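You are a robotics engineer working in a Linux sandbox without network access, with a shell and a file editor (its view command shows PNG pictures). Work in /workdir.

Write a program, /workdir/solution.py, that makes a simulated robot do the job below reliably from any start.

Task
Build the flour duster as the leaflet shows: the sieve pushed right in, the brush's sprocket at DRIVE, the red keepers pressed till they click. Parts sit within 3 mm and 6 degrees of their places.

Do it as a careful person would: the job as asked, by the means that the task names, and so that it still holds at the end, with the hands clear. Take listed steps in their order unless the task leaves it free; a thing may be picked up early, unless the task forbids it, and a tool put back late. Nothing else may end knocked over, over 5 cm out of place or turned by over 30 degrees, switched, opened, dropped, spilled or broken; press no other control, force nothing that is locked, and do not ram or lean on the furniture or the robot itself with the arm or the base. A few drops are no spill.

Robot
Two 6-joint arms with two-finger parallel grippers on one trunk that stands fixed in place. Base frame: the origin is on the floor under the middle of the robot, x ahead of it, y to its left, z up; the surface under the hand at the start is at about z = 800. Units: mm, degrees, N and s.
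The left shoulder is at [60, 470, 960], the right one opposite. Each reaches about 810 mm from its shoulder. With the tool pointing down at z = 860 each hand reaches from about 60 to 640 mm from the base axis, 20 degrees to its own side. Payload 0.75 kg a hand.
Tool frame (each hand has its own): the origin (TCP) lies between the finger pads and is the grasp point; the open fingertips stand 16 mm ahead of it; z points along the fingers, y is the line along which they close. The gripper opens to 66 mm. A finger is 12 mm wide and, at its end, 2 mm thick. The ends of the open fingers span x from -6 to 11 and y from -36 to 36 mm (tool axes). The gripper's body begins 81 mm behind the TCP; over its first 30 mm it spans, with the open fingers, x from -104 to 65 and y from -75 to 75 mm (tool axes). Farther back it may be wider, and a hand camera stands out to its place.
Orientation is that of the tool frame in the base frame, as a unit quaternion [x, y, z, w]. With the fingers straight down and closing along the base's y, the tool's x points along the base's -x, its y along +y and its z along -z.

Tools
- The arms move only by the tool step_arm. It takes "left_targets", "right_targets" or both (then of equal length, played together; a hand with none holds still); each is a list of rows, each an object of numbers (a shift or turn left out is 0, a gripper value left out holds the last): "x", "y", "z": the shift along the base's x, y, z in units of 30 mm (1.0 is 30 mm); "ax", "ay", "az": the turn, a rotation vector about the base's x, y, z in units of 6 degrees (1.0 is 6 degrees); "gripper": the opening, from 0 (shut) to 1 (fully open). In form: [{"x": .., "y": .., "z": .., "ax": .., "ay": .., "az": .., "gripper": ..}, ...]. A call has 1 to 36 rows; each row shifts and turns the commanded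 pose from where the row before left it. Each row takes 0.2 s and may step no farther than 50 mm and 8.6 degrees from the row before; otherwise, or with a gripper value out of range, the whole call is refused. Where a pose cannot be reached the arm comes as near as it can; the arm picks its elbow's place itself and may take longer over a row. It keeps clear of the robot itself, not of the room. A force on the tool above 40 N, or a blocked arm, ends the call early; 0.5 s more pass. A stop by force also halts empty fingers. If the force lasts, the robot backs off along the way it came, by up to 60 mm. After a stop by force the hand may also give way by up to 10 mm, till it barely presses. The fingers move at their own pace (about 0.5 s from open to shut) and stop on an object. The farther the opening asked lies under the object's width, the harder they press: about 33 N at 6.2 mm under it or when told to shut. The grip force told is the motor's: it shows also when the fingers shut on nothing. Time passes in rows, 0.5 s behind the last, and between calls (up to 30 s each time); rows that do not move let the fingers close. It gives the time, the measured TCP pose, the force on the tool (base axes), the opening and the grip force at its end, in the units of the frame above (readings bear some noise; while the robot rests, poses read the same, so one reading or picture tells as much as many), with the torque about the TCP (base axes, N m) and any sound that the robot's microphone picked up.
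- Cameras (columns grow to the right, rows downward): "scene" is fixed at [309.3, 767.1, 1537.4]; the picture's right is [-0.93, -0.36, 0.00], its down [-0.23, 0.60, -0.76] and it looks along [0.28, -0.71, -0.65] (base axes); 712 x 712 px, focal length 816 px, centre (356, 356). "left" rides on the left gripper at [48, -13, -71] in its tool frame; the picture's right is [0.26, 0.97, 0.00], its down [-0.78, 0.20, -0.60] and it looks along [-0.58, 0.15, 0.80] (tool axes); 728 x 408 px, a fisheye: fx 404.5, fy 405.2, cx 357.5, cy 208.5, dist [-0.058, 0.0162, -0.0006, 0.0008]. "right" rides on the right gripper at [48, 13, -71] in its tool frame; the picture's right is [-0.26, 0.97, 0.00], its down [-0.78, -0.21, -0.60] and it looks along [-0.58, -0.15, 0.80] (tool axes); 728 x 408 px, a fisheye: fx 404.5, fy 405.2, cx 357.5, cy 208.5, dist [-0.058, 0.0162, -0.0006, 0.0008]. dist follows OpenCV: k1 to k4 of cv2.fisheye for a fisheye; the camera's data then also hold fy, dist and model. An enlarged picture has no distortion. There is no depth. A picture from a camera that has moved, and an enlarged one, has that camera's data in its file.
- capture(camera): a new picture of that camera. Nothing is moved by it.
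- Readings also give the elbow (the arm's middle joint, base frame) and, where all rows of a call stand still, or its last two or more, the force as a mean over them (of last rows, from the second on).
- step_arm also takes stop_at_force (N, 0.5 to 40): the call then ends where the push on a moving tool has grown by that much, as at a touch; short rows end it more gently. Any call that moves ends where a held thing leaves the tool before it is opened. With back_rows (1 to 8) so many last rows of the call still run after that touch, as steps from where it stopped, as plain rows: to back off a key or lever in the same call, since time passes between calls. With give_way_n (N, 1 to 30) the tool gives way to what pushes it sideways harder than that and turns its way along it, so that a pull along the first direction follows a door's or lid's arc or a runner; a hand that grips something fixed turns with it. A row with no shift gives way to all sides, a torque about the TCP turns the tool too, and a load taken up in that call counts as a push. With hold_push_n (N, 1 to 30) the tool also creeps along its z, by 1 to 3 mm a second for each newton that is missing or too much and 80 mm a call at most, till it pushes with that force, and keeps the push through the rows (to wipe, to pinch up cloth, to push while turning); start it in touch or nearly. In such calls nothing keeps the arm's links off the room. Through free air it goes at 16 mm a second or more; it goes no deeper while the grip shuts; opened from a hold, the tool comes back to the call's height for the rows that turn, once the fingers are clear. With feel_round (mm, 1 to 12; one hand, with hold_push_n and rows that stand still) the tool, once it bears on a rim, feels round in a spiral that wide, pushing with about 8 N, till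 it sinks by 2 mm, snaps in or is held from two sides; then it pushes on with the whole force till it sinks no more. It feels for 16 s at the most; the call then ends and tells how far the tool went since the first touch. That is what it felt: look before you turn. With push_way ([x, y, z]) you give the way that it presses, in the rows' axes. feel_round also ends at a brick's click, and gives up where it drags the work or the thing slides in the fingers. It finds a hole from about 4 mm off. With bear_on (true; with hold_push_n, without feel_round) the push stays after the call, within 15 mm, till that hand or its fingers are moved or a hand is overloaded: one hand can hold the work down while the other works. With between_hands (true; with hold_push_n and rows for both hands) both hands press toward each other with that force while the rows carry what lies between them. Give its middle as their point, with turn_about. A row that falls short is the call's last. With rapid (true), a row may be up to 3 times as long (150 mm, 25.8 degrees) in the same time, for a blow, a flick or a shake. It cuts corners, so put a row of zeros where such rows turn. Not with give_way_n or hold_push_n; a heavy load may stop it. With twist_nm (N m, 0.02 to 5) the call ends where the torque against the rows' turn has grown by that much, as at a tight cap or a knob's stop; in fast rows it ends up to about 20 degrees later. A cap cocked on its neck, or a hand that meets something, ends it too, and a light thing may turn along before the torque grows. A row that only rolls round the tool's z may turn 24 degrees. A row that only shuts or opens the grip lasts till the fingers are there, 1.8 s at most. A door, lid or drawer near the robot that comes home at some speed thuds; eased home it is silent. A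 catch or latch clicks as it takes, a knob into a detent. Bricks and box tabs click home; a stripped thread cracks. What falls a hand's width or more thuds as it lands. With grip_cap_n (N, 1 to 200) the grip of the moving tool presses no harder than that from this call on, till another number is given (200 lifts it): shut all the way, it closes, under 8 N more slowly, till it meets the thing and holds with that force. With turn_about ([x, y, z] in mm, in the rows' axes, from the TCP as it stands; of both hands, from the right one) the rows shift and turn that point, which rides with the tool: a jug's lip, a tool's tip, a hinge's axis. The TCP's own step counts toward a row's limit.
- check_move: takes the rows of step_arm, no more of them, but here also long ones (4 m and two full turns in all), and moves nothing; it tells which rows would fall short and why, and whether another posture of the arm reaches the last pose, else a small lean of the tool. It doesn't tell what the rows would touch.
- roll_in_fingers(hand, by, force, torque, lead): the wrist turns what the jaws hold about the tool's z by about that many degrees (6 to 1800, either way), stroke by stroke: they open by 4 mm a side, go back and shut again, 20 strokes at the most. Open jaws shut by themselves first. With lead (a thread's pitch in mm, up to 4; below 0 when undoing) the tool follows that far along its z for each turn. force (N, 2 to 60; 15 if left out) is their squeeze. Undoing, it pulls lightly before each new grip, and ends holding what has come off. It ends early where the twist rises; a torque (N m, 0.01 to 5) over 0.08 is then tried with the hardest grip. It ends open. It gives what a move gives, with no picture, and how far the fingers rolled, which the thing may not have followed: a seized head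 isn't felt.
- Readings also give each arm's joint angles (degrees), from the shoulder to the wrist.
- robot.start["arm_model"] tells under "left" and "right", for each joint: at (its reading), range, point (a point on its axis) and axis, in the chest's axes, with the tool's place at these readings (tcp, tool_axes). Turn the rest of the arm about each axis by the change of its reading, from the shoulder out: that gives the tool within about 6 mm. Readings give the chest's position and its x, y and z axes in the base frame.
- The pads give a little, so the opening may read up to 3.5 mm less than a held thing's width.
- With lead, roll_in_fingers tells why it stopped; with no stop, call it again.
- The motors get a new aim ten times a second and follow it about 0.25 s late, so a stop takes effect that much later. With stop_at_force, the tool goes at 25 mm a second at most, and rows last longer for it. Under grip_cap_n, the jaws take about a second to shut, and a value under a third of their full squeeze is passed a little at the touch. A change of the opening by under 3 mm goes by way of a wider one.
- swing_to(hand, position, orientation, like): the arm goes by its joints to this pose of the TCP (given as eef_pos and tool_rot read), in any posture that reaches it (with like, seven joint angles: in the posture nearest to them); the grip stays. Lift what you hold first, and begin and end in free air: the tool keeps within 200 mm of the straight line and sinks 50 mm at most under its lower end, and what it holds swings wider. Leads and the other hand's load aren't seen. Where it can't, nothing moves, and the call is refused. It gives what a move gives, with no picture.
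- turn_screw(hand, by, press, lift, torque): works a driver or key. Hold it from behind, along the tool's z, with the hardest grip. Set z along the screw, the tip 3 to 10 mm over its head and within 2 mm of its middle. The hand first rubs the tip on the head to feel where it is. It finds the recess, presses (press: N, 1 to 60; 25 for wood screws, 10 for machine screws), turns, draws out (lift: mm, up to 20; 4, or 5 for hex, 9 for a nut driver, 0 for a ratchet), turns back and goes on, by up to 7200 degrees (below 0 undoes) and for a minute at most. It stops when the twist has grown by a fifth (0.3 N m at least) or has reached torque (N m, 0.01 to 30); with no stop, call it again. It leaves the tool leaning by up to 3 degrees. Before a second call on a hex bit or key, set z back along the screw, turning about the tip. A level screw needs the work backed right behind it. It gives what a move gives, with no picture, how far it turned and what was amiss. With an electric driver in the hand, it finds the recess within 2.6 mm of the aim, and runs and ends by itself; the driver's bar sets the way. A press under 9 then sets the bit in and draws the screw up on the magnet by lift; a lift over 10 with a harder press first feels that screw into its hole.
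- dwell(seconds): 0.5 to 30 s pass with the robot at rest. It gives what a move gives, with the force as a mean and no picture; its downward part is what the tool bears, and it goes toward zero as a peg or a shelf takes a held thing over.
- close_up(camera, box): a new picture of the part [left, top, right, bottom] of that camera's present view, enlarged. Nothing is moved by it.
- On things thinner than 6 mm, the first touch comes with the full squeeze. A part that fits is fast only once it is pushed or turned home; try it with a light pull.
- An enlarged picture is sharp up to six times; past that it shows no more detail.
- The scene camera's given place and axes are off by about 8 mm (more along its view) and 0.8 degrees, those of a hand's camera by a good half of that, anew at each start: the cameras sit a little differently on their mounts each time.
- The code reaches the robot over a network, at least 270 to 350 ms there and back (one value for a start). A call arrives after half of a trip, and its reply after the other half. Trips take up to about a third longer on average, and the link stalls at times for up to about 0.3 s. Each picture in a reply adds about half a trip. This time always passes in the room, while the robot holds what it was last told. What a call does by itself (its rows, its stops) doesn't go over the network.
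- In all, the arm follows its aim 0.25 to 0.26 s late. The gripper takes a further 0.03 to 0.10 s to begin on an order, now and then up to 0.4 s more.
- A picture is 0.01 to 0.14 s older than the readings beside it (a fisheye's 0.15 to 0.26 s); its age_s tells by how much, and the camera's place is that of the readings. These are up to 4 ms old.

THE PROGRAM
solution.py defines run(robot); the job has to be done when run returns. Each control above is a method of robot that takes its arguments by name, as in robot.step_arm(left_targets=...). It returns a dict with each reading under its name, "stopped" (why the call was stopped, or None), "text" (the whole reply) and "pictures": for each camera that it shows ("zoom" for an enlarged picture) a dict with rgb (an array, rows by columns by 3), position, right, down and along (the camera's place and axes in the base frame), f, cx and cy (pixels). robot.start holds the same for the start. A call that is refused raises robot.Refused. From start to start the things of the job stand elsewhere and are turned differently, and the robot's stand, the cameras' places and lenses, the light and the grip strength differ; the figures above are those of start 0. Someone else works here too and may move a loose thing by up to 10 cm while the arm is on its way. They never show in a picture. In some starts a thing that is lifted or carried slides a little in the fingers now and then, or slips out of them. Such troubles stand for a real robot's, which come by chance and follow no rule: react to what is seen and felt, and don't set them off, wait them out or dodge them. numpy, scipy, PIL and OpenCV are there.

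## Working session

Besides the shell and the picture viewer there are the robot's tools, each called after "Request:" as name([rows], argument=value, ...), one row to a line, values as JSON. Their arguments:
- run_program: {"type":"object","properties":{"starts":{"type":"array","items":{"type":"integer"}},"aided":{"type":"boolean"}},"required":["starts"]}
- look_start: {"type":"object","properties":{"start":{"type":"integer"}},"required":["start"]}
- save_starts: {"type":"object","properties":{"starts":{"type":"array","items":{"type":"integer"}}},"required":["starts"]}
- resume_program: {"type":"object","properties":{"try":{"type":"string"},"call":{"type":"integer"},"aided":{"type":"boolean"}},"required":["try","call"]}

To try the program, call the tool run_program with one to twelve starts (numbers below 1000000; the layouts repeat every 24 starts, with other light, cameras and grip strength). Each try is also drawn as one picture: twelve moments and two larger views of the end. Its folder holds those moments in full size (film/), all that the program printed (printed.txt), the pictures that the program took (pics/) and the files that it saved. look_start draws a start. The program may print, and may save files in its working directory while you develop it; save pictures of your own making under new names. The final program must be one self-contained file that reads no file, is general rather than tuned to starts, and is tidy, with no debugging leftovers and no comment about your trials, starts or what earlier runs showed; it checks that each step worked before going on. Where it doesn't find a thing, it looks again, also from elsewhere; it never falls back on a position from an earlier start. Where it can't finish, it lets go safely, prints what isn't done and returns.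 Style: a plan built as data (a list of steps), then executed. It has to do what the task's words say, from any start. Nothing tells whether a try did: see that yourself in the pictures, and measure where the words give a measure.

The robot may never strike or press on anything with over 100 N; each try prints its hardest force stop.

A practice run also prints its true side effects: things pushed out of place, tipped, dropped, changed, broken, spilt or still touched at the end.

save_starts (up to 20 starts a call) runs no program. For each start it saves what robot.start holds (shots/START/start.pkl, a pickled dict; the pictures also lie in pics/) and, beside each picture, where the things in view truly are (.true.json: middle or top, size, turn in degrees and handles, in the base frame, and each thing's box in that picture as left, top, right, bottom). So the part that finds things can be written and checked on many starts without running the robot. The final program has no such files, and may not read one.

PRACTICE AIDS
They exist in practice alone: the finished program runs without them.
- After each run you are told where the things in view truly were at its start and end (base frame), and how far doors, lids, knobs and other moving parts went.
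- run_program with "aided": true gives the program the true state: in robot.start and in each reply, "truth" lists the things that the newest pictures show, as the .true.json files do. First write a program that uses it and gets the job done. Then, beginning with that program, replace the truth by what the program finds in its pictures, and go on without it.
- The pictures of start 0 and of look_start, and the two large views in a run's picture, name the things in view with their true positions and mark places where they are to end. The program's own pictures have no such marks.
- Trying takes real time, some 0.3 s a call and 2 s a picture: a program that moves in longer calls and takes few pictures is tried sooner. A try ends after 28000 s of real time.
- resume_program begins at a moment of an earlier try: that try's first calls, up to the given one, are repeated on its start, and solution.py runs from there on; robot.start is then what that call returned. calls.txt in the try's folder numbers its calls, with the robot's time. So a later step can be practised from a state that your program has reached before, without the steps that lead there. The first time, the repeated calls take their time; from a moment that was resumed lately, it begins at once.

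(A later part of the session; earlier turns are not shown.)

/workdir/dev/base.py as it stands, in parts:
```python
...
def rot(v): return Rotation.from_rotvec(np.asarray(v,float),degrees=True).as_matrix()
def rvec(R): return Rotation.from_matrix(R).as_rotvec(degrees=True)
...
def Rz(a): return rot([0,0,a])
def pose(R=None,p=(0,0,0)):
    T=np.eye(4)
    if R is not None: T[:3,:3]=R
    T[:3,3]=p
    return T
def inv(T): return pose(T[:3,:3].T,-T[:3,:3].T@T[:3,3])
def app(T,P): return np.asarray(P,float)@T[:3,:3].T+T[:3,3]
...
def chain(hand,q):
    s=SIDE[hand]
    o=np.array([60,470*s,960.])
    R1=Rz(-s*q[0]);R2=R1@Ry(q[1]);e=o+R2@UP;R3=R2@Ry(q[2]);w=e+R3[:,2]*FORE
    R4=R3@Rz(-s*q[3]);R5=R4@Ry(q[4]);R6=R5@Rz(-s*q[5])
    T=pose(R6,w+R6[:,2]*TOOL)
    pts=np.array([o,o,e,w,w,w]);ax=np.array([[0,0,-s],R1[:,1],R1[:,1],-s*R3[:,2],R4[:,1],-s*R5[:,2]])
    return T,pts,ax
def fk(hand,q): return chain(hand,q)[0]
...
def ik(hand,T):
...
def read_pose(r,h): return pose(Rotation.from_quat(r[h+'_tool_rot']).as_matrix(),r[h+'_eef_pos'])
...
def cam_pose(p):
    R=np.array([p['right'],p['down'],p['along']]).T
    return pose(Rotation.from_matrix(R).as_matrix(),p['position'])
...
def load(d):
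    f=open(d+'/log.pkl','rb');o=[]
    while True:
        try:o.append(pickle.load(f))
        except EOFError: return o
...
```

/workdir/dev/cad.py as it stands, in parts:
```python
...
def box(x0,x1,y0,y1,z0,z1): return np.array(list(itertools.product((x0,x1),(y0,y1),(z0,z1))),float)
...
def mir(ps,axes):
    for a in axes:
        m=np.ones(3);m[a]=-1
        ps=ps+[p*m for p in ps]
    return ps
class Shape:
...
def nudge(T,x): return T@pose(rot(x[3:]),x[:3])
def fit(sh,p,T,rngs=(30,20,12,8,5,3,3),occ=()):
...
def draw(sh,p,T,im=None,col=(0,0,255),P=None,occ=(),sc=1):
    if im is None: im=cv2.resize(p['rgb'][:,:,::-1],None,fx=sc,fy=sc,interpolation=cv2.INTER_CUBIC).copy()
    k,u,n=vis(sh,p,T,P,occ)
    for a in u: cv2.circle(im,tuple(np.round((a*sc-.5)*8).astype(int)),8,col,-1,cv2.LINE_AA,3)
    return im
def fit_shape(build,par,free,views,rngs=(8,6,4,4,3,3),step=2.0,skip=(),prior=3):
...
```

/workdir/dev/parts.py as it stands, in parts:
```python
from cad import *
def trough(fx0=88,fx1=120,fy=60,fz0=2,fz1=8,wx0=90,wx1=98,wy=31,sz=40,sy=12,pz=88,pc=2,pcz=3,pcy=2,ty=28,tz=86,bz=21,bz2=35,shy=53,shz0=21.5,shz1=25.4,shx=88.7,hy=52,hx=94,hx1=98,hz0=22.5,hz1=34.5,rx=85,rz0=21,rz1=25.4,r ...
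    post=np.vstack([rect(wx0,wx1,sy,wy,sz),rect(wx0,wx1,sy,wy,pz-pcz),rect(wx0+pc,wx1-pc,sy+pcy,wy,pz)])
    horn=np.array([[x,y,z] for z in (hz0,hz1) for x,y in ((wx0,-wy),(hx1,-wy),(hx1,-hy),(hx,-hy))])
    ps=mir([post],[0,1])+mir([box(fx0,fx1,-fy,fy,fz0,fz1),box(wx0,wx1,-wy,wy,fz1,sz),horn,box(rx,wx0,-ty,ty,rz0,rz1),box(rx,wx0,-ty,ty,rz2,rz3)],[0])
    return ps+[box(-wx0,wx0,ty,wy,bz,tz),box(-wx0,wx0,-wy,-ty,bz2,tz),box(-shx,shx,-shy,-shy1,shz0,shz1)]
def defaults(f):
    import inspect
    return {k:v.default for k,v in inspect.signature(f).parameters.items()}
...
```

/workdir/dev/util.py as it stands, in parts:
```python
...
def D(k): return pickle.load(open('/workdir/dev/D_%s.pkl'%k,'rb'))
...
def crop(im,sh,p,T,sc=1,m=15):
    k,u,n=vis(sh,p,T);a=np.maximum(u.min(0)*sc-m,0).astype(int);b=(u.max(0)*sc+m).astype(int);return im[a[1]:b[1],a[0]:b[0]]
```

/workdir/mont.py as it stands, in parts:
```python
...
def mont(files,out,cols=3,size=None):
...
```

View /workdir/v/a.png

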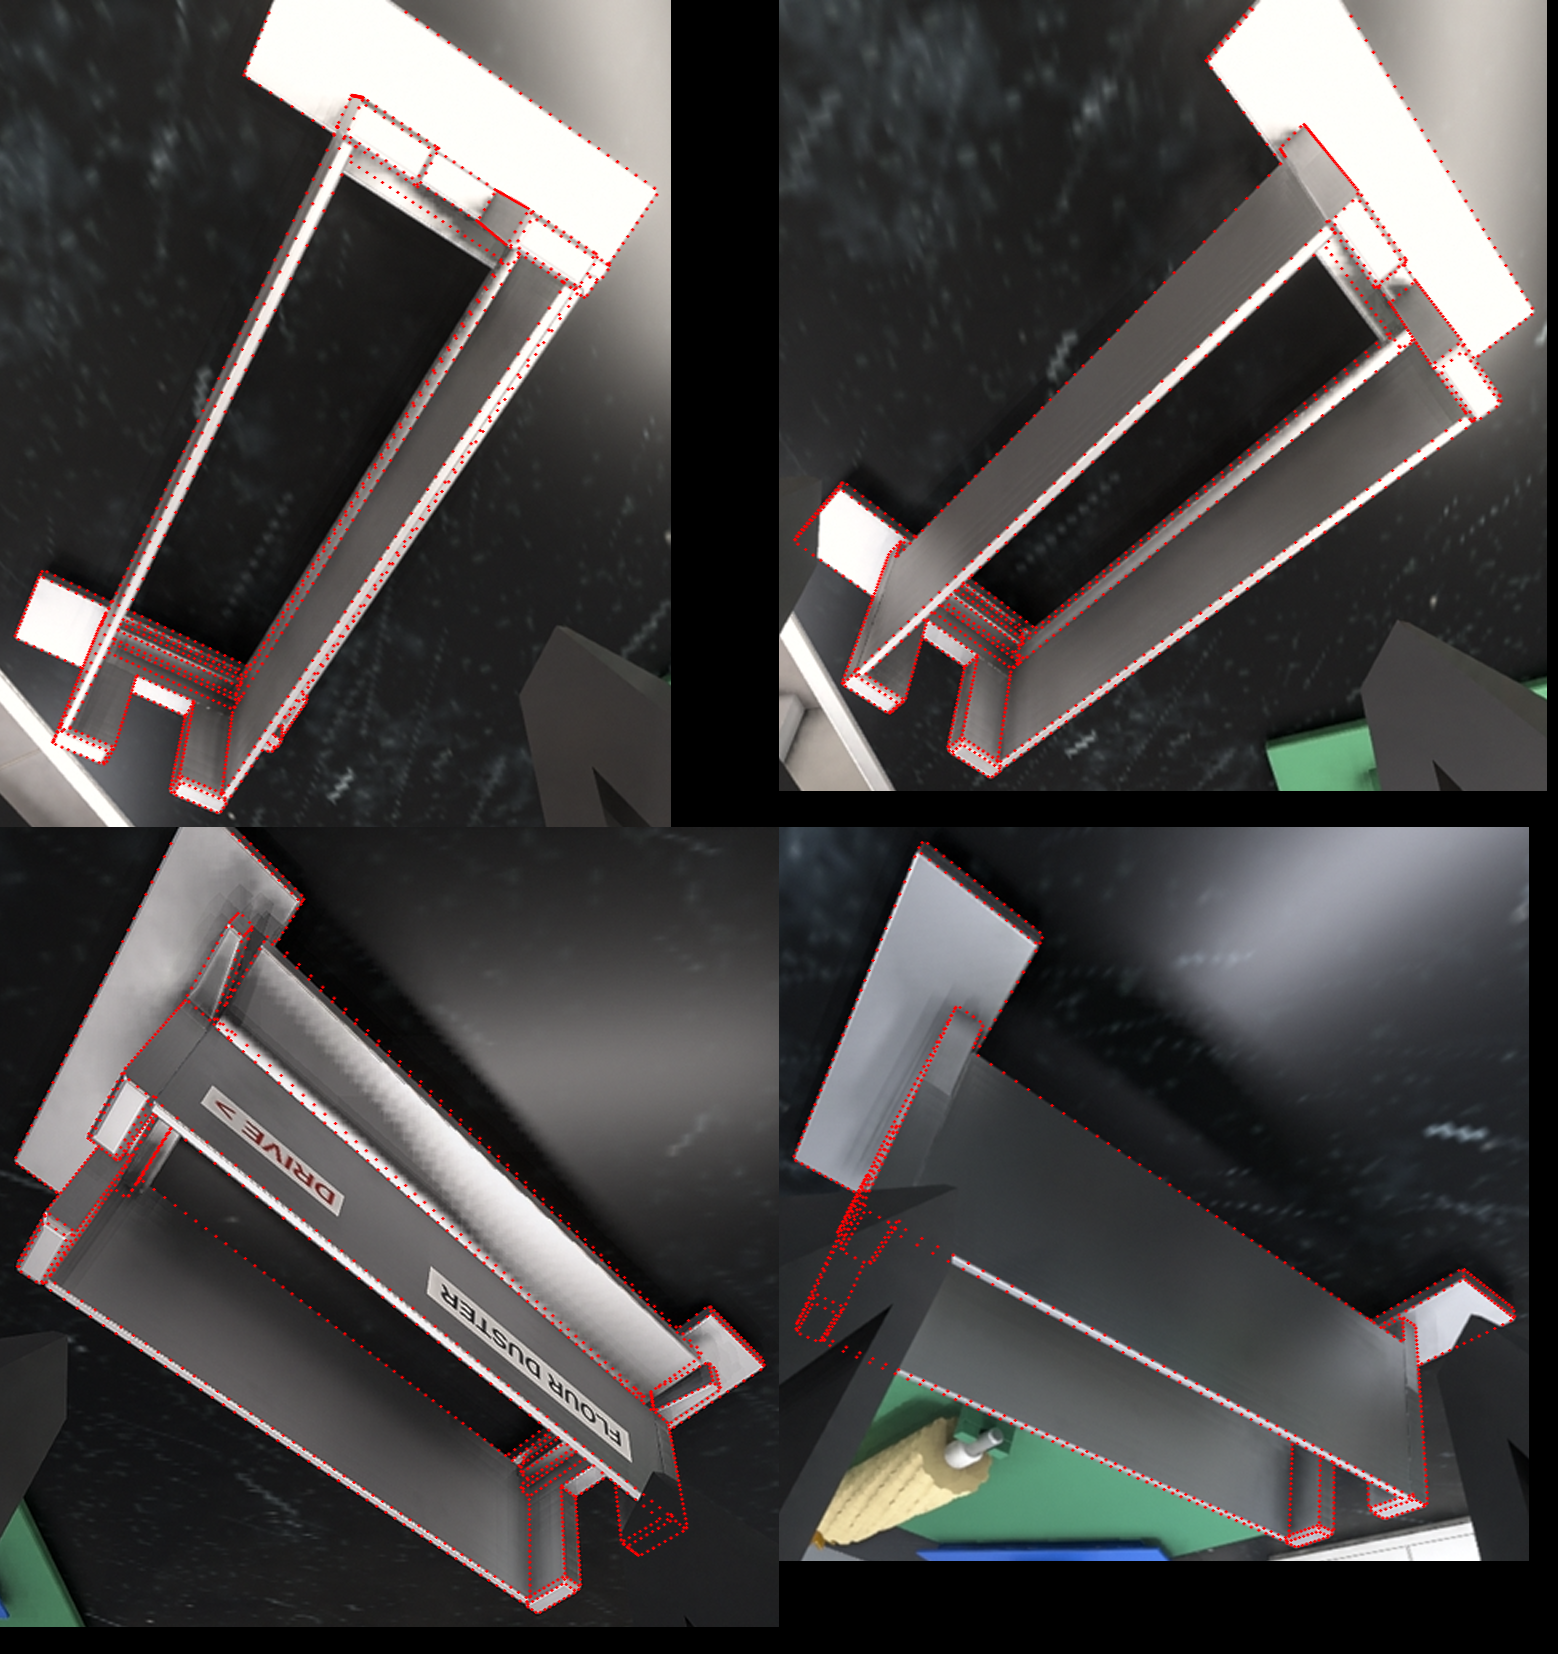

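```bash
cd /workdir/dev; export OMP_NUM_THREADS=1 OPENBLAS_NUM_THREADS=1; python3 - <<'E'
s=open('parts.py').read()
a=s.index('def trough');b=s.index('def defaults')
s=s[:a]+'''def trough(fx0=88,fx1=120,fy=60,fz0=4.5,fz1=10,wx0=90,wx1=98,wy=31,sz=42,sy=12,pz=88,ty=28,tz=88,bz=22.5,bz2=37,shy=52,shz0=21.5,shz1=26,shz2=24,shy2=42,hy=52,hx=94,hx1=98,hz0=24.4,hz1=36,rx=85,rz0=22,rz1=26,rz2=32.5,rz3=36,shy1=28):
    horn=np.array([[x,y,z] for z in (hz0,hz1) for x,y in ((wx0,-wy),(hx1,-wy),(hx1,-hy),(hx,-hy))])
    shelf=np.array([[x,y,z] for x in (-wx0,wx0) for y,z in ((-shy1,shz0),(-shy1,shz1),(-shy2,shz1),(-shy,shz2),(-shy,shz0))])
    ps=mir([box(wx0,wx1,sy,wy,sz,pz)],[0,1])+mir([box(fx0,fx1,-fy,fy,fz0,fz1),box(wx0,wx1,-wy,wy,fz1,sz),horn,box(rx,wx0,-ty,ty,rz0,rz1),box(rx,wx0,-ty,ty,rz2,rz3)],[0])
    return ps+[box(-wx0,wx0,ty,wy,bz,tz),box(-wx0,wx0,-wy,-ty,bz2,tz),shelf]
'''+s[b:]
open('parts.py','w').write(s)
E
cat > t10.py <<'E'
from util import *
V=D('cal')
sel=[p for i,p in enumerate(V) if i%28<16][::2]
vs=[[p,p['T']] for p in sel]
par=defaults(trough)
free=[k for k in par if k not in('fx1','pz','shy1','rz0','shy2')]
par=fit_shape(trough,par,free,vs,(4,3,3,2.5,2.5));print(par)
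sh=Shape(trough(**par));o=[]
for p in V:
    T,q=fit(sh,p,p['T'],(5,3,3,2.5));p.pop('img');o.append(dict(dir=p['dir'],hand=p['hand'],T=T,q=q,C=cam_pose(p),read=p['read'],t=p['t']))
pickle.dump(o,open('calposes.pkl','wb'))
E
time python3 t10.py
cat > t11.py <<'E'
from base import *
from scipy.optimize import least_squares
O=pickle.load(open('calposes.pkl','rb'))
G={}
for o in O:
    h=o['hand'];o['R']=read_pose(o['read'],h);o['q']=ik(h,o['R']);o['E']=inv(o['R'])@o['C'];G.setdefault((o['dir'],h),[]).append(o)
def dp(x): return pose(rot(x[3:]),x[:3])
def grav(h,q):
    T,pts,ax=chain(h,q);ms=[(.8,pts[1]*.4+pts[2]*.6,1),(.7,pts[2]*.4+pts[3]*.6,2),(.9,pts[3]*.55+T[:3,3]*.45,5)]
    return np.array([sum(m*np.cross(c-pts[j],[0,0,-9.81])@ax[j]/1000 for m,c,l in ms if j<=l) for j in range(6)])
if __name__=='__main__':
  for (d,h),g in G.items():
    t=g[0]['t'];W0=pose(Rz(t['yaw']),[*t['centre'][:2],800])
    print(d,h)
    e=np.array([np.r_[(app(o['R']@o['E']@o['T']@inv(W0),o['R'][:3,3])-o['R'][:3,3])*-1,-rvec((o['C']@o['T']@inv(W0))[:3,:3])] for o in g]);print(' raw mean',e.mean(0),'sd',e[:16].std(0))
    for o in g:o['g']=grav(h,o['q'])
    for mode in (0,1):
        def res(x,pr=1):
            r=[]
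            for o in g:
                X=fk(h,o['q']+x[:6]+mode*x[15:21]*o['g'])@o['E']@dp(x[6:12])@o['T'];Wd=inv(W0@pose(Rz(x[14]),[x[12],x[13],0]))@X
                r+=[*Wd[:3,3],*(rvec(Wd[:3,:3])*3)]
            return np.r_[r,x/np.r_[[3]*6,[4]*3,[.5]*3,.3,.3,.3,[3]*6]*.5] if pr else np.array(r).reshape(-1,6)/[1,1,1,3,3,3]
        x=least_squares(res,np.zeros(21),loss='soft_l1').x;r=res(x,0)
        print(' ',mode,'off',x[:6],'cam',x[6:12],'k',x[15:],'\n     rms',r[:16].std(0),'hyst',r[16:].std(0))
E
python3 t11.py
```

```text
inliers 0.7628640633307733 med 0.453746370844681
{'fx0': 87.91, 'fx1': 120, 'fy': 59.93, 'fz0': 5.19, 'fz1': 10.2, 'wx0': 89.95, 'wx1': 97.88, 'wy': 30.92, 'sz': 42.5, 'sy': 11.93, 'pz': 88, 'ty': 28.08, 'tz': 88.44, 'bz': 22.75, 'bz2': 37.12, 'shy': 51.85, 'shz0': 24.6, 'shz1': 27.21, 'shz2': 24.57, 'shy2': 42, 'hy': 52.01, 'hx': 94.08, 'hx1': 98.11, 'hz0': 24.92, 'hz1': 36.33, 'rx': 84.95, 'rz0': 22, 'rz1': 27.01, 'rz2': 33.45, 'rz3': 36.78, 'shy1': 28}
013_start10 left
 raw mean [-0.76  0.72  2.09 -2.02  1.67  3.84] sd [0.95 1.67 2.3  0.95 0.32 0.21]
  0 off [-0.6  -0.34 -0.26  1.79  0.23  3.28] cam [ 0.62 -1.57  0.92 -0.06 -0.07 -0.17] k [0. 0. 0. 0. 0. 0.] 
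     rms [0.35 0.56 0.95 0.76 0.12 0.11] hyst [0.11 0.42 0.2  0.54 0.35 0.4 ]
  1 off [-0.6  -0.64 -0.85  1.81  0.2   3.3 ] cam [ 0.66 -1.51  0.95 -0.06 -0.06 -0.15] k [ 0.    0.03  0.2   0.1  -0.44  0.  ] 
     rms [0.36 0.46 0.95 0.71 0.11 0.08] hyst [0.12 0.42 0.2  0.55 0.35 0.4 ]
013_start10 right
 raw mean [-4.77 -0.08  8.16  2.28  0.36 -0.98] sd [3.99 1.65 1.56 0.32 0.68 0.5 ]
  0 off [ 0.07 -0.49  0.19  0.91 -1.66  1.1 ] cam [-1.73  0.8  -5.78  0.17  0.11  0.12] k [0. 0. 0. 0. 0. 0.] 
     rms [1.06 0.72 1.08 0.16 0.43 0.05] hyst [0.11 0.11 0.16 0.02 0.02 0.01]
  1 off [ 0.17 -1.61  0.21  0.93 -1.53  1.12] cam [-1.81 -0.19 -4.85  0.08  0.09  0.12] k [ 0.    0.07  0.16  0.75 -0.93  0.  ] 
     rms [0.9  0.67 1.07 0.22 0.44 0.06] hyst [0.1  0.11 0.14 0.02 0.02 0.01]
013_start2 left
 raw mean [-0.77 -0.97 -3.03  0.1  -2.47 -0.8 ] sd [2.79 3.04 3.1  0.76 0.74 0.6 ]
  0 off [ 0.9  -0.36  0.29 -1.62 -1.33 -0.01] cam [ 3.03 -4.88  1.72 -0.12  0.2   0.13] k [0. 0. 0. 0. 0. 0.] 
     rms [0.44 1.29 1.07 1.05 0.18 0.14] hyst [0.1  0.11 0.09 0.02 0.02 0.04]
  1 off [ 0.88 -0.71  2.42 -1.6  -1.3  -0.02] cam [ 2.79 -5.57  2.74 -0.17  0.21  0.13] k [-0.    0.02 -0.48  0.53  0.13  0.  ] 
     rms [0.34 1.28 0.98 1.04 0.18 0.16] hyst [0.1  0.12 0.06 0.03 0.02 0.04]
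013_start2 right
 raw mean [ 4.04  3.29 -5.04  0.63  1.43 -1.11] sd [1.25 1.29 1.49 0.33 0.5  0.19]
  0 off [-0.47  0.06  0.17  1.36 -0.47  0.76] cam [ 1.19 -0.82  5.09  0.52 -0.29 -0.21] k [0. 0. 0. 0. 0. 0.] 
     rms [0.41 0.2  0.79 0.12 0.42 0.06] hyst [0.19 0.12 0.06 0.05 0.05 0.06]
  1 off [-0.46  0.66 -2.15  1.31 -0.36  0.87] cam [ 1.31 -0.34  3.9   0.5  -0.28 -0.17] k [-0.   -0.02  0.42 -0.26  0.56  0.  ] 
     rms [0.42 0.31 0.71 0.14 0.4  0.09] hyst [0.19 0.12 0.1  0.05 0.04 0.06]
013_start5 left
 raw mean [ 4.06  5.98 -4.99 -0.31  3.15  1.3 ] sd [3.25 1.46 2.62 1.16 0.38 0.67]
  0 off [-1.41 -0.12 -0.3   3.08  2.26  0.47] cam [-5.48 -2.69  4.69 -0.3   0.3   0.31] k [0. 0. 0. 0. 0. 0.] 
     rms [0.29 0.7  0.74 0.83 0.25 0.21] hyst [0.27 0.44 0.32 0.25 0.14 0.12]
  1 off [-1.45  1.49  2.92  3.17  1.63  0.34] cam [-5.13 -1.69  2.81 -0.29  0.27  0.28] k [-0.   -0.13 -0.87 -0.55  2.    0.  ] 
     rms [0.49 0.42 0.89 0.76 0.25 0.21] hyst [0.29 0.37 0.34 0.26 0.14 0.14]
013_start5 right
 raw mean [ 5.4  -4.56  3.49  2.68  3.17  0.59] sd [1.25 4.55 6.15 1.82 1.23 1.27]
  0 off [-2.35 -0.22  0.43  4.94  1.08 -2.2 ] cam [ 0.67  4.25  0.49  0.2  -0.17 -0.29] k [0. 0. 0. 0. 0. 0.] 
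     rms [0.34 0.98 0.92 0.65 0.22 0.11] hyst [0.17 0.11 0.14 0.03 0.03 0.04]
  1 off [-2.4   0.86 -2.15  4.88  1.05 -2.57] cam [ 0.27  6.24 -2.51  0.26 -0.23 -0.3 ] k [ 0.   -0.02  0.45 -1.79 -0.45  0.  ] 
     rms [0.35 0.81 1.47 0.44 0.16 0.08] hyst [0.24 0.11 0.18 0.02 0.03 0.03]
real	0m29.070s
user	0m26.266s
sys	0m2.757s
```

```bash
cd /workdir/dev; export OMP_NUM_THREADS=1 OPENBLAS_NUM_THREADS=1; cat > t12.py <<'E'
from t11 import *
for (d,h),g in G.items():
    t=g[0]['t'];W0=pose(Rz(t['yaw']),[*t['centre'][:2],800])
    for o in g:o['g']=grav(h,o['q'])
    def model(x,o):
        return o['q']+x[:6]+x[15:21]*np.tanh(o['g']/.03)*[0,0,0,1,1,0]+x[21:27]*o['g']
    def res(x,pr=1):
        r=[]
        for o in g:
            X=fk(h,model(x,o))@o['E']@dp(x[6:12])@o['T'];Wd=inv(W0@pose(Rz(x[14]),[x[12],x[13],0]))@X
            r+=[*Wd[:3,3],*(rvec(Wd[:3,:3])*3)]
        return np.r_[r,x/np.r_[[3]*6,[4]*3,[.5]*3,.3,.3,.3,[3]*6,[1]*6]*.3] if pr else np.array(r).reshape(-1,6)/[1,1,1,3,3,3]
    x=least_squares(res,np.zeros(27),loss='soft_l1',f_scale=.5).x;r=res(x,0)
    print(d,h,'off',x[:6],'cam',x[6:12],'\n b',x[15:21],'k',x[21:],'\n     rms',r[:16].std(0),'hyst',r[16:].std(0))
    if (d[-2:],h) in(('10','left'),('10','right'),('t5','left')):
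        W=W0@pose(Rz(x[14]),[x[12],x[13],0]);rows=[]
        for o in g[:21]:
            qt=ik(h,W@inv(o['T'])@inv(o['E']@dp(x[6:12])));rows.append(np.r_[o['q'][3:],o['g'][3:5],qt-o['q']-x[:6]])
        rows=np.array(rows);print(rows[np.argsort(rows[:,3])])
E
python3 t12.py
```

```text
013_start10 left off [-0.61 -0.55 -0.62  1.81  0.22  3.41] cam [ 0.28 -1.26  0.74 -0.06 -0.05 -0.11] 
 b [-0.    0.   -0.    0.    0.03 -0.  ] k [ 0.    0.02  0.13  0.1  -0.49  0.  ] 
     rms [0.31 0.49 0.95 0.71 0.11 0.09] hyst [0.11 0.42 0.2  0.55 0.35 0.4 ]
[[  29.58   75.64  -98.74   -0.37   -0.03   -0.51   -0.32    2.38    1.03   -1.43   -1.78]
 [  27.74   76.88 -100.02   -0.35    0.01   -0.81   -0.79    3.27    1.35   -2.     -2.32]
 [  24.47   89.23  -70.14   -0.33   -0.07   -0.01    0.16    0.44   -0.1     0.12    0.16]
 [  21.93   79.48  -47.97   -0.29    0.03   -0.11    0.34    0.25   -0.02    0.26    0.02]
 [  21.16   77.57  -70.04   -0.28    0.03   -0.61   -0.82    3.13    1.01   -2.22   -1.78]
 [  16.66   47.78  -13.3    -0.16    0.34   -0.35   -1.52    3.68    1.56   -3.1    -1.8 ]
 [  13.31   42.07  -21.23   -0.11    0.34    0.01   -1.27    3.47    1.2    -3.31   -1.22]
 [   4.92   91.51  -79.17   -0.07    0.03    0.02   -0.01    0.78   -0.05   -0.14    0.03]
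 [   3.11   70.61   -8.76   -0.04    0.16    0.1     0.29    0.19   -0.1     0.25    0.18]
 [   3.08   70.51   -8.93   -0.04    0.16    0.03    0.27    0.18   -0.06    0.32    0.09]
 [   2.86   85.26  -13.47   -0.04    0.02   -0.09    0.29    0.27    0.12    0.17   -0.16]
 [   2.98   71.06   -9.4    -0.04    0.16    0.04    0.34    0.17   -0.07    0.26    0.1 ]
 [   2.86   71.2    -9.46   -0.04    0.15    0.07    0.28    0.23   -0.09    0.24    0.15]
 [   2.66   71.07   -9.41   -0.03    0.15    0.07    0.27    0.2    -0.09    0.27    0.14]
 [   0.53   81.5     2.83   -0.01    0.06   -0.01    0.27    0.26    0.      0.18   -0.06]
 [  -1.02  115.23  -92.99    0.01   -0.04    0.01   -0.97    2.7     0.     -1.26   -0.02]
 [  -0.96   97.01  -68.85    0.01   -0.04    0.03   -0.05    0.92    0.02   -0.3    -0.03]
 [  -1.73  102.02  -52.52    0.02   -0.03   -0.02    0.29    0.28    0.04    0.11   -0.04]
 [  -5.3    92.43   35.84    0.07    0.04   -0.15    0.29    0.25    0.1     0.11   -0.23]
 [  -5.41   84.46   -0.85    0.07    0.08   -0.03    0.38    0.11    0.04    0.24   -0.08]
 [ -21.24   43.03   84.99    0.19    0.34    0.14   -1.04    3.16   -1.39   -2.78    1.58]]
013_start10 right off [ 0.13 -1.32  0.03  0.94  0.34  1.03] cam [-2.04  0.32 -4.94  0.12  0.11  0.13] 
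 b [-0.    0.   -0.    0.   -1.92 -0.  ] k [-0.    0.06  0.15  0.62 -0.76  0.  ] 
     rms [0.9  0.69 1.08 0.21 0.43 0.05] hyst [0.1  0.11 0.15 0.02 0.02 0.01]
[[  30.97   73.32 -117.88   -0.39    0.11    0.01   -0.43    2.37   -0.04   -3.15   -0.54]
 [  29.95   66.77  -80.39   -0.36    0.12   -0.26    0.61    1.62    0.93   -3.     -1.12]
 [  11.18   87.62  -29.03   -0.15    0.1    -0.      0.18    1.2    -0.1    -2.49   -0.08]
 [  10.78   86.62  -42.88   -0.15    0.13    0.01    0.16    1.17   -0.14   -2.45   -0.05]
 [  11.44   68.6    -1.29   -0.15    0.19   -0.07    0.37    0.79   -0.02   -2.15   -0.13]
 [   8.12   96.23  -37.8    -0.11    0.08   -0.01   -0.72    3.06   -0.05   -3.46   -0.16]
 [   2.31   74.64   38.81   -0.03    0.2    -0.85    3.39   -4.64    1.09    1.61   -0.67]
 [   2.23   79.21   -0.54   -0.03    0.15   -0.23    0.68    0.13    0.32   -1.63   -0.27]
 [   2.22   70.8   -13.07   -0.03    0.23    0.06    0.44    0.48   -0.12   -1.93    0.05]
 [   0.1    71.59    1.24   -0.      0.21   -0.09    0.34    0.77    0.1    -2.18   -0.14]
 [   0.05   72.11    1.29   -0.      0.21   -0.04    0.36    0.75    0.09   -2.18   -0.07]
 [  -0.13   71.28    1.86    0.      0.21   -0.07    0.38    0.74    0.1    -2.19   -0.11]
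 [  -0.27   71.62    1.81    0.      0.2    -0.07    0.38    0.73    0.11   -2.19   -0.12]
 [  -0.34   71.91    2.07    0.      0.2    -0.09    0.4     0.68    0.12   -2.12   -0.14]
 [  -3.32   69.41   17.91    0.04    0.24    0.02    0.48    0.56   -0.03   -2.11    0.05]
 [ -14.44   97.26   28.19    0.19    0.09    0.02    0.53    0.44    0.08   -1.86    0.05]
 [ -16.35   84.78   47.9     0.22    0.12   -0.02    0.51    0.4     0.18   -1.81   -0.  ]
 [ -28.14   41.08   59.47    0.23    0.28   -0.29    1.02   -0.91    1.4    -0.96   -1.47]
 [ -20.08   73.07   19.83    0.26    0.14    0.09    0.65    0.28    0.03   -1.75    0.04]
 [ -30.46   61.74   53.65    0.34    0.14    0.17    0.59    0.05    0.3    -1.44   -0.13]
 [ -29.93   62.51   87.36    0.34    0.17   -0.04    0.44    0.21    0.48   -1.65   -0.32]]
013_start2 left off [ 0.89 -0.52  1.77 -1.61 -8.77 -0.09] cam [ 3.11 -5.03  2.47 -0.12  0.17  0.11] 
 b [ 0.    0.   -0.   -0.02  7.53  0.  ] k [ 0.   -0.   -0.33  0.52 -0.21  0.  ] 
     rms [0.3  1.27 0.99 1.04 0.17 0.15] hyst [0.09 0.12 0.07 0.03 0.02 0.04]
013_start2 right off [-0.46  0.59 -1.98  1.32 -0.19  0.86] cam [ 1.45 -0.61  4.28  0.49 -0.31 -0.18] 
 b [-0.    0.   -0.    0.01 -0.21  0.  ] k [-0.   -0.02  0.4  -0.28  0.41  0.  ] 
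     rms [0.4  0.28 0.72 0.13 0.4  0.08] hyst [0.18 0.12 0.09 0.05 0.04 0.06]
013_start5 left off [-1.44  1.77  2.38  3.18  0.83  0.6 ] cam [-6.17 -1.88  3.01 -0.31  0.4   0.38] 
 b [-0.   -0.   -0.   -0.    0.83 -0.  ] k [-0.   -0.16 -0.75 -0.49  1.98  0.  ] 
     rms [0.55 0.45 0.9  0.78 0.23 0.2 ] hyst [0.28 0.37 0.34 0.25 0.14 0.14]
[[ 26.65  67.69 -35.57  -0.33   0.22  -0.32  -2.99   0.94   1.55  -1.4   -2.1 ]
 [ 16.38  69.14   8.9   -0.21   0.3   -0.54  -2.84   0.45   1.46  -1.17  -1.82]
 [ 15.64  71.49 -13.33  -0.2    0.28  -0.49  -3.7    2.09   1.52  -2.28  -1.89]
 [ 15.88  60.57  17.15  -0.19   0.36  -0.48  -2.84   0.36   1.6   -1.17  -1.92]
 [  4.03  63.47  39.36  -0.05   0.38  -0.15  -1.24  -3.88   0.15   2.21  -0.33]
 [  1.19  47.7  -33.28  -0.01   0.41   0.27  -0.68  -5.44  -0.83   4.06   0.62]
 [  0.01  64.7   -5.51  -0.     0.33  -0.49  -3.22   0.76   1.12  -1.71  -0.82]
 [ -2.86  61.01 -40.79   0.03   0.38   0.48  -1.97  -2.21  -1.06   0.85   1.13]
 [ -3.33  70.56 -41.07   0.04   0.31  -0.17  -3.47   1.14   0.35  -1.75   0.15]
 [ -7.27  54.7   14.91   0.08   0.37  -0.13  -0.79  -5.1    0.28   3.48  -0.56]
 [ -6.27  70.9   40.63   0.08   0.34  -0.23  -0.52  -5.47   0.37   3.22  -0.59]
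 [ -9.49  63.61  10.77   0.12   0.34  -0.08  -0.01  -6.61   0.15   4.23  -0.53]
 [-17.19  57.71  53.31   0.2    0.36  -0.13  -1.1   -4.38   0.36   2.66  -0.75]
 [-20.71  60.56  21.27   0.24   0.32  -0.01  -1.81  -2.27  -0.23   0.7    0.25]
 [-20.55  61.5   20.56   0.24   0.31  -0.02  -1.71  -2.47  -0.16   0.77   0.19]
 [-20.84  60.36  21.17   0.24   0.32  -0.02  -1.74  -2.41  -0.18   0.81   0.2 ]
 [-20.84  60.36  21.17   0.24   0.32  -0.02  -1.74  -2.4   -0.18   0.79   0.2 ]
 [-20.9   60.24  21.4    0.24   0.3    0.03  -1.53  -2.86  -0.26   1.11   0.23]
 [-21.08  60.19  21.2    0.25   0.29   0.06  -1.28  -3.26  -0.26   1.33   0.25]
 [-23.63  66.83  17.97   0.29   0.29   0.06  -1.8   -2.34  -0.41   0.79   0.43]
 [-24.25  66.23  38.3    0.3    0.29  -0.05  -0.77  -4.94   0.18   2.8   -0.7 ]]
013_start5 right off [-2.32  0.45 -1.17  4.86  1.03 -2.47] cam [ 0.1   5.91 -1.86  0.25 -0.19 -0.28] 
 b [-0.   -0.   -0.    0.06 -0.01 -0.  ] k [-0.   -0.01  0.29 -1.62 -0.33  0.  ] 
     rms [0.36 0.69 1.43 0.45 0.15 0.07] hyst [0.23 0.11 0.16 0.02 0.03 0.03]
```

```bash
cd /workdir/dev; export OMP_NUM_THREADS=1 OPENBLAS_NUM_THREADS=1; cat > t13.py <<'E'
from t11 import *
for (d,h),g in G.items():
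    t=g[0]['t'];W0=pose(Rz(t['yaw']),[*t['centre'][:2],800])
    if (d[-2:],h) in(('10','left'),('10','right'),('t5','left')):
        rows=[]
        for o in g[:18]:
            X=W0@inv(o['T'])@inv(o['E']);A=Rz(SIDE[h]*o['q'][0])
            rows.append(np.r_[o['q'],A@(X[:3,3]-o['R'][:3,3]),A@rvec(X[:3,:3]@o['R'][:3,:3].T),o['q'][1]+o['q'][2]+o['q'][4]])
        rows=np.array(rows);print(d,h);print(np.round(rows[np.argsort(rows[:,10])],1))
E
python3 t13.py
```

```text
013_start10 left
[[  68.3   -8.   116.4  -21.2   43.    85.    -5.1    0.2   -3.6   -3.2   -2.8    3.8  151.4]
 [  44.6   -6.6  118.3   13.3   42.1  -21.2   -3.8   -0.2   -1.1   -3.6   -1.7    4.2  153.7]
 [  42.6  -16.4  121.8   16.7   47.8  -13.3   -4.4    0.1   -2.3   -3.9   -1.5    4.   153.2]
 [  60.5   20.7   63.9   -5.3   92.4   35.8   -0.8   -0.4    2.2   -2.1   -0.7    3.7  177. ]
 [  56.4   12.1   77.4   -5.4   84.5   -0.9   -0.4   -1.     2.1   -2.3   -0.6    3.8  173.9]
 [  44.9   46.    22.    -1.   115.2  -93.    -1.2    0.2    2.6   -1.6   -0.4    3.2  183.2]
 [  47.6   35.1   50.5   -1.    97.   -68.9   -0.8   -0.7    2.6   -1.8   -0.3    3.7  182.6]
 [  48.    30.7   49.7   -1.7  102.   -52.5   -0.6   -0.4    2.6   -1.8   -0.3    3.6  182.5]
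 [  51.4   23.2   71.     0.5   81.5    2.8   -0.2   -0.9    3.1   -2.1   -0.3    4.   175.7]
 [  48.7   25.1   68.     2.9   85.3  -13.5   -0.1   -0.6    3.2   -2.1   -0.1    3.9  178.4]
 [  30.4   15.4   83.7   21.2   77.6  -70.    -1.6    1.2   -0.4   -2.9   -0.1    3.8  176.7]
 [  49.1    8.9   89.     2.9   71.2   -9.5    0.    -1.3    3.1   -2.5   -0.1    4.1  169.1]
 [  49.3    7.3   90.     3.1   70.6   -8.8    0.1   -1.5    3.1   -2.6   -0.1    4.1  168. ]
 [  41.2   25.2   61.     4.9   91.5  -79.2   -0.8   -0.6    3.2   -2.     0.1    3.8  177.7]
 [  22.6   15.2   85.9   27.7   76.9 -100.    -1.4    2.    -0.1   -3.1    0.4    3.7  178. ]
 [  26.4   23.3   81.8   29.6   75.6  -98.7    0.4    1.2    1.2   -2.7    0.7    3.7  180.7]
 [  32.7   17.    80.8   21.9   79.5  -48.     1.2   -0.2    4.6   -2.1    1.2    3.8  177.3]
 [  27.1   24.7   70.9   24.5   89.2  -70.1    0.8   -0.6    5.3   -1.6    1.3    3.7  184.9]]
013_start10 right
[[  78.    24.7   76.6  -29.9   62.5   87.4   -1.    11.1    7.3    1.8   -2.2   -0.2  163.8]
 [  71.5   35.9   50.1  -16.3   84.8   47.9   -1.4    8.5    7.9    1.4   -2.2   -0.5  170.8]
 [  71.5   36.9   39.8  -14.4   97.3   28.2   -1.6    7.3    8.     1.2   -2.1   -0.4  174. ]
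 [  74.8   27.5   76.7  -30.5   61.7   53.6   -1.9   10.8    7.2    1.8   -2.1   -0.3  165.9]
 [  63.1   12.9   80.    -3.3   69.4   17.9   -3.3    5.4    7.8    1.5   -2.1   -0.9  162.4]
 [  70.    30.9   64.8  -20.1   73.1   19.8   -1.9    7.6    7.4    1.4   -2.    -0.5  168.8]
 [  58.8   22.2   70.3    0.    72.1    1.3   -3.4    4.     8.6    1.5   -1.9   -1.   164.7]
 [  59.    23.7   69.8   -0.3   71.9    2.1   -3.1    3.7    8.6    1.5   -1.9   -1.   165.4]
 [  56.2   14.5   78.     2.2   70.8  -13.1   -3.4    3.1    8.9    1.3   -1.8   -1.   163.3]
 [  51.    45.    33.2    8.1   96.2  -37.8   -2.1    1.3    8.     1.2   -1.7   -1.1  174.4]
 [  70.5   17.3   96.   -28.1   41.1   59.5   -0.7    7.3    8.4    2.2   -1.7   -0.5  154.4]
 [  48.7   29.5   55.5   11.2   87.6  -29.    -2.3    1.2    8.     1.1   -1.7   -1.3  172.6]
 [  47.3   26.2   57.7   10.8   86.6  -42.9   -2.2    0.6    8.3    1.1   -1.6   -1.2  170.5]
 [  57.2   27.5   62.2    2.2   79.2   -0.5   -2.3    2.7    9.2    1.6   -1.6   -1.   168.9]
 [  52.4   30.8   66.4   11.4   68.6   -1.3   -3.1    1.9    9.     1.3   -1.6   -1.4  165.8]
 [  36.8   36.3   60.3   31.    73.3 -117.9    0.1   -2.2    8.4    0.7   -1.3   -2.   170. ]
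 [  34.2   17.3   84.5   29.9   66.8  -80.4   -0.3   -2.9    2.3    1.5   -1.2   -1.8  168.6]
 [  58.8   33.6   57.3    2.3   74.6   38.8    4.1    1.3    9.4    2.3   -0.6   -1.1  165.5]]
013_start5 left
[[ 51.8  41.2  45.2  -3.3  70.6 -41.1  -8.6   3.9  -7.6  -3.5   0.4   0.8 156.9]
 [ 44.8  41.7  45.7  15.6  71.5 -13.3  -4.8   3.7  -2.5  -3.7   0.5  -0.  158.9]
 [ 37.4  33.9  59.8  26.7  67.7 -35.6  -4.3   2.1  -1.1  -3.8   0.5   0.1 161.4]
 [ 52.8  42.1  48.5   0.   64.7  -5.5  -5.    5.3  -5.3  -3.6   0.6   0.7 155.3]
 [ 46.3  38.6  49.4  16.4  69.1   8.9  -1.9   5.1  -2.   -3.6   1.   -0.2 157.2]
 [ 48.   44.7  46.3  15.9  60.6  17.2  -1.    6.3  -1.4  -3.6   1.1  -0.1 151.6]
 [ 52.   45.9  44.6  -2.9  61.  -40.8  -6.    1.9  -5.5  -2.6   1.1   1.3 151.4]
 [ 63.5  49.6  40.  -23.6  66.8  18.   -4.5   7.1  -8.3  -2.6   1.1   1.7 156.5]
 [ 62.6  40.6  52.9 -20.5  61.5  20.6  -3.9   7.4  -7.9  -2.7   1.2   1.7 155. ]
 [ 62.6  40.3  53.8 -20.8  60.4  21.2  -4.1   7.5  -8.   -2.7   1.3   1.8 154.5]
 [ 62.6  40.3  53.8 -20.8  60.4  21.2  -4.2   7.6  -7.9  -2.7   1.3   1.8 154.5]
 [ 64.9  49.   41.1 -24.2  66.2  38.3  -3.1   8.8  -5.2  -2.8   2.    1.7 156.2]
 [ 53.   46.9  40.7   4.   63.5  39.4   0.1   7.1   0.   -2.9   2.4   0.2 151.1]
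 [ 62.7  39.3  54.8 -17.2  57.7  53.3  -1.8  10.1  -2.7  -2.9   2.4   1.5 151.8]
 [ 58.4  47.   36.3  -6.3  70.9  40.6  -1.1   7.5  -1.3  -3.    2.4   0.4 154.2]
 [ 57.1  49.3  41.   -9.5  63.6  10.8  -1.7   5.9  -2.8  -2.8   2.5   1.1 153.8]
 [ 50.4  33.3  67.8   1.2  47.7 -33.3  -1.9   3.7  -1.8  -2.5   2.5   1.3 148.9]
 [ 56.9  37.8  59.2  -7.3  54.7  14.9  -1.1   6.6  -1.6  -2.8   2.5   1.3 151.7]]
```

```bash
cd /workdir/dev; export OMP_NUM_THREADS=1 OPENBLAS_NUM_THREADS=1; cat > t14.py <<'E'
from util import *
V=[p for p in D('cal') if p['dir'].endswith('t5') and p['hand']=='left'][:16]
sh=Shape(trough());ims=[];o=[]
for p in V:
    t=p['t'];W0=pose(Rz(t['yaw']),[*t['centre'][:2],800]);res=[]
    for a in (0,-2,2):
      for ax in (3,4):
        x=np.zeros(6);x[ax]=a
        T,q=fit(sh,p,nudge(p['T'],x),(5,3,3,2.5));res.append((q,rvec((inv(p['T'])@T)[:3,:3])))
    e=rvec((inv(W0)@cam_pose(p)@p['T'])[:3,:3]);o.append(e)
    print(e,[round(float(r[0]),2) for r in res],max(res,key=lambda r:r[0])[1],round(p['f']),round(p['cx']),round(p['cy']),p.get('age_s'))
o=np.array(o);i,j=o[:,0].argmin(),o[:,0].argmax()
mont([crop(draw(sh,V[k],V[k]['T'],sc=1.6),sh,V[k],V[k]['T'],1.6) for k in (i,j)],'../v/a.png',2)
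E
python3 t14.py
```

```text
[-1.23 -3.63 -1.39] [0.82, 0.82, 0.62, 0.81, 0.63, 0.54] [-0.04  0.03 -0.07] 501 406 439 0.192
[ 0.75 -3.28  0.05] [0.82, 0.82, 0.82, 0.72, 0.48, 0.76] [-0.29  0.    0.05] 625 391 465 0.211
[-1.21 -3.36 -1.59] [0.63, 0.63, 0.54, 0.77, 0.62, 0.52] [-0.03 -0.06 -0.02] 425 363 403 0.192
[-0.94 -3.42 -1.09] [0.75, 0.75, 0.75, 0.69, 0.68, 0.62] [-0.1  -0.06 -0.03] 379 383 372 0.199
[-0.2  -3.44  0.12] [0.82, 0.82, 0.92, 0.92, 0.53, 0.61] [-0.02 -0.06  0.05] 549 408 445 0.195
[-1.34 -3.58 -1.56] [0.78, 0.78, 0.58, 0.79, 0.53, 0.55] [-0.02  0.01 -0.04] 446 374 411 0.181
[-0.66 -3.44 -0.74] [0.75, 0.75, 0.75, 0.77, 0.58, 0.55] [-0.16 -0.26  0.13] 469 380 400 0.18
[-0.59 -3.5  -0.69] [0.66, 0.66, 0.76, 0.72, 0.38, 0.52] [-0.12 -0.01  0.04] 526 337 426 0.191
[-0.29 -3.5  -0.06] [0.75, 0.75, 0.9, 0.76, 0.51, 0.64] [-0.03 -0.04  0.04] 422 380 406 0.203
[-0.25 -3.47 -1.25] [0.78, 0.78, 0.78, 0.53, 0.4, 0.57] [-0.57 -0.08  0.06] 490 357 408 0.204
[-0.69 -3.52 -0.82] [0.65, 0.65, 0.76, 0.77, 0.48, 0.56] [-0.2  -0.05  0.03] 407 356 395 0.2
[-0.57 -3.57 -0.21] [0.85, 0.85, 0.85, 0.7, 0.52, 0.75] [-0.13 -0.07 -0.01] 421 398 409 0.183
[ 0.01 -3.38  0.06] [0.65, 0.65, 0.8, 0.8, 0.46, 0.58] [-0.17 -0.02 -0.01] 529 397 430 0.205
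[-0.96 -3.76 -0.35] [0.84, 0.84, 0.84, 0.85, 0.73, 0.79] [-0.09 -0.16  0.07] 490 388 432 0.197
[-0.97 -3.51 -1.29] [0.77, 0.77, 0.77, 0.73, 0.63, 0.6] [-0.07 -0.05 -0.02] 470 387 402 0.183
[-1.28 -3.41 -1.69] [0.81, 0.81, 0.81, 0.8, 0.67, 0.56] [-0.04 -0.   -0.06] 490 377 429 0.199
```

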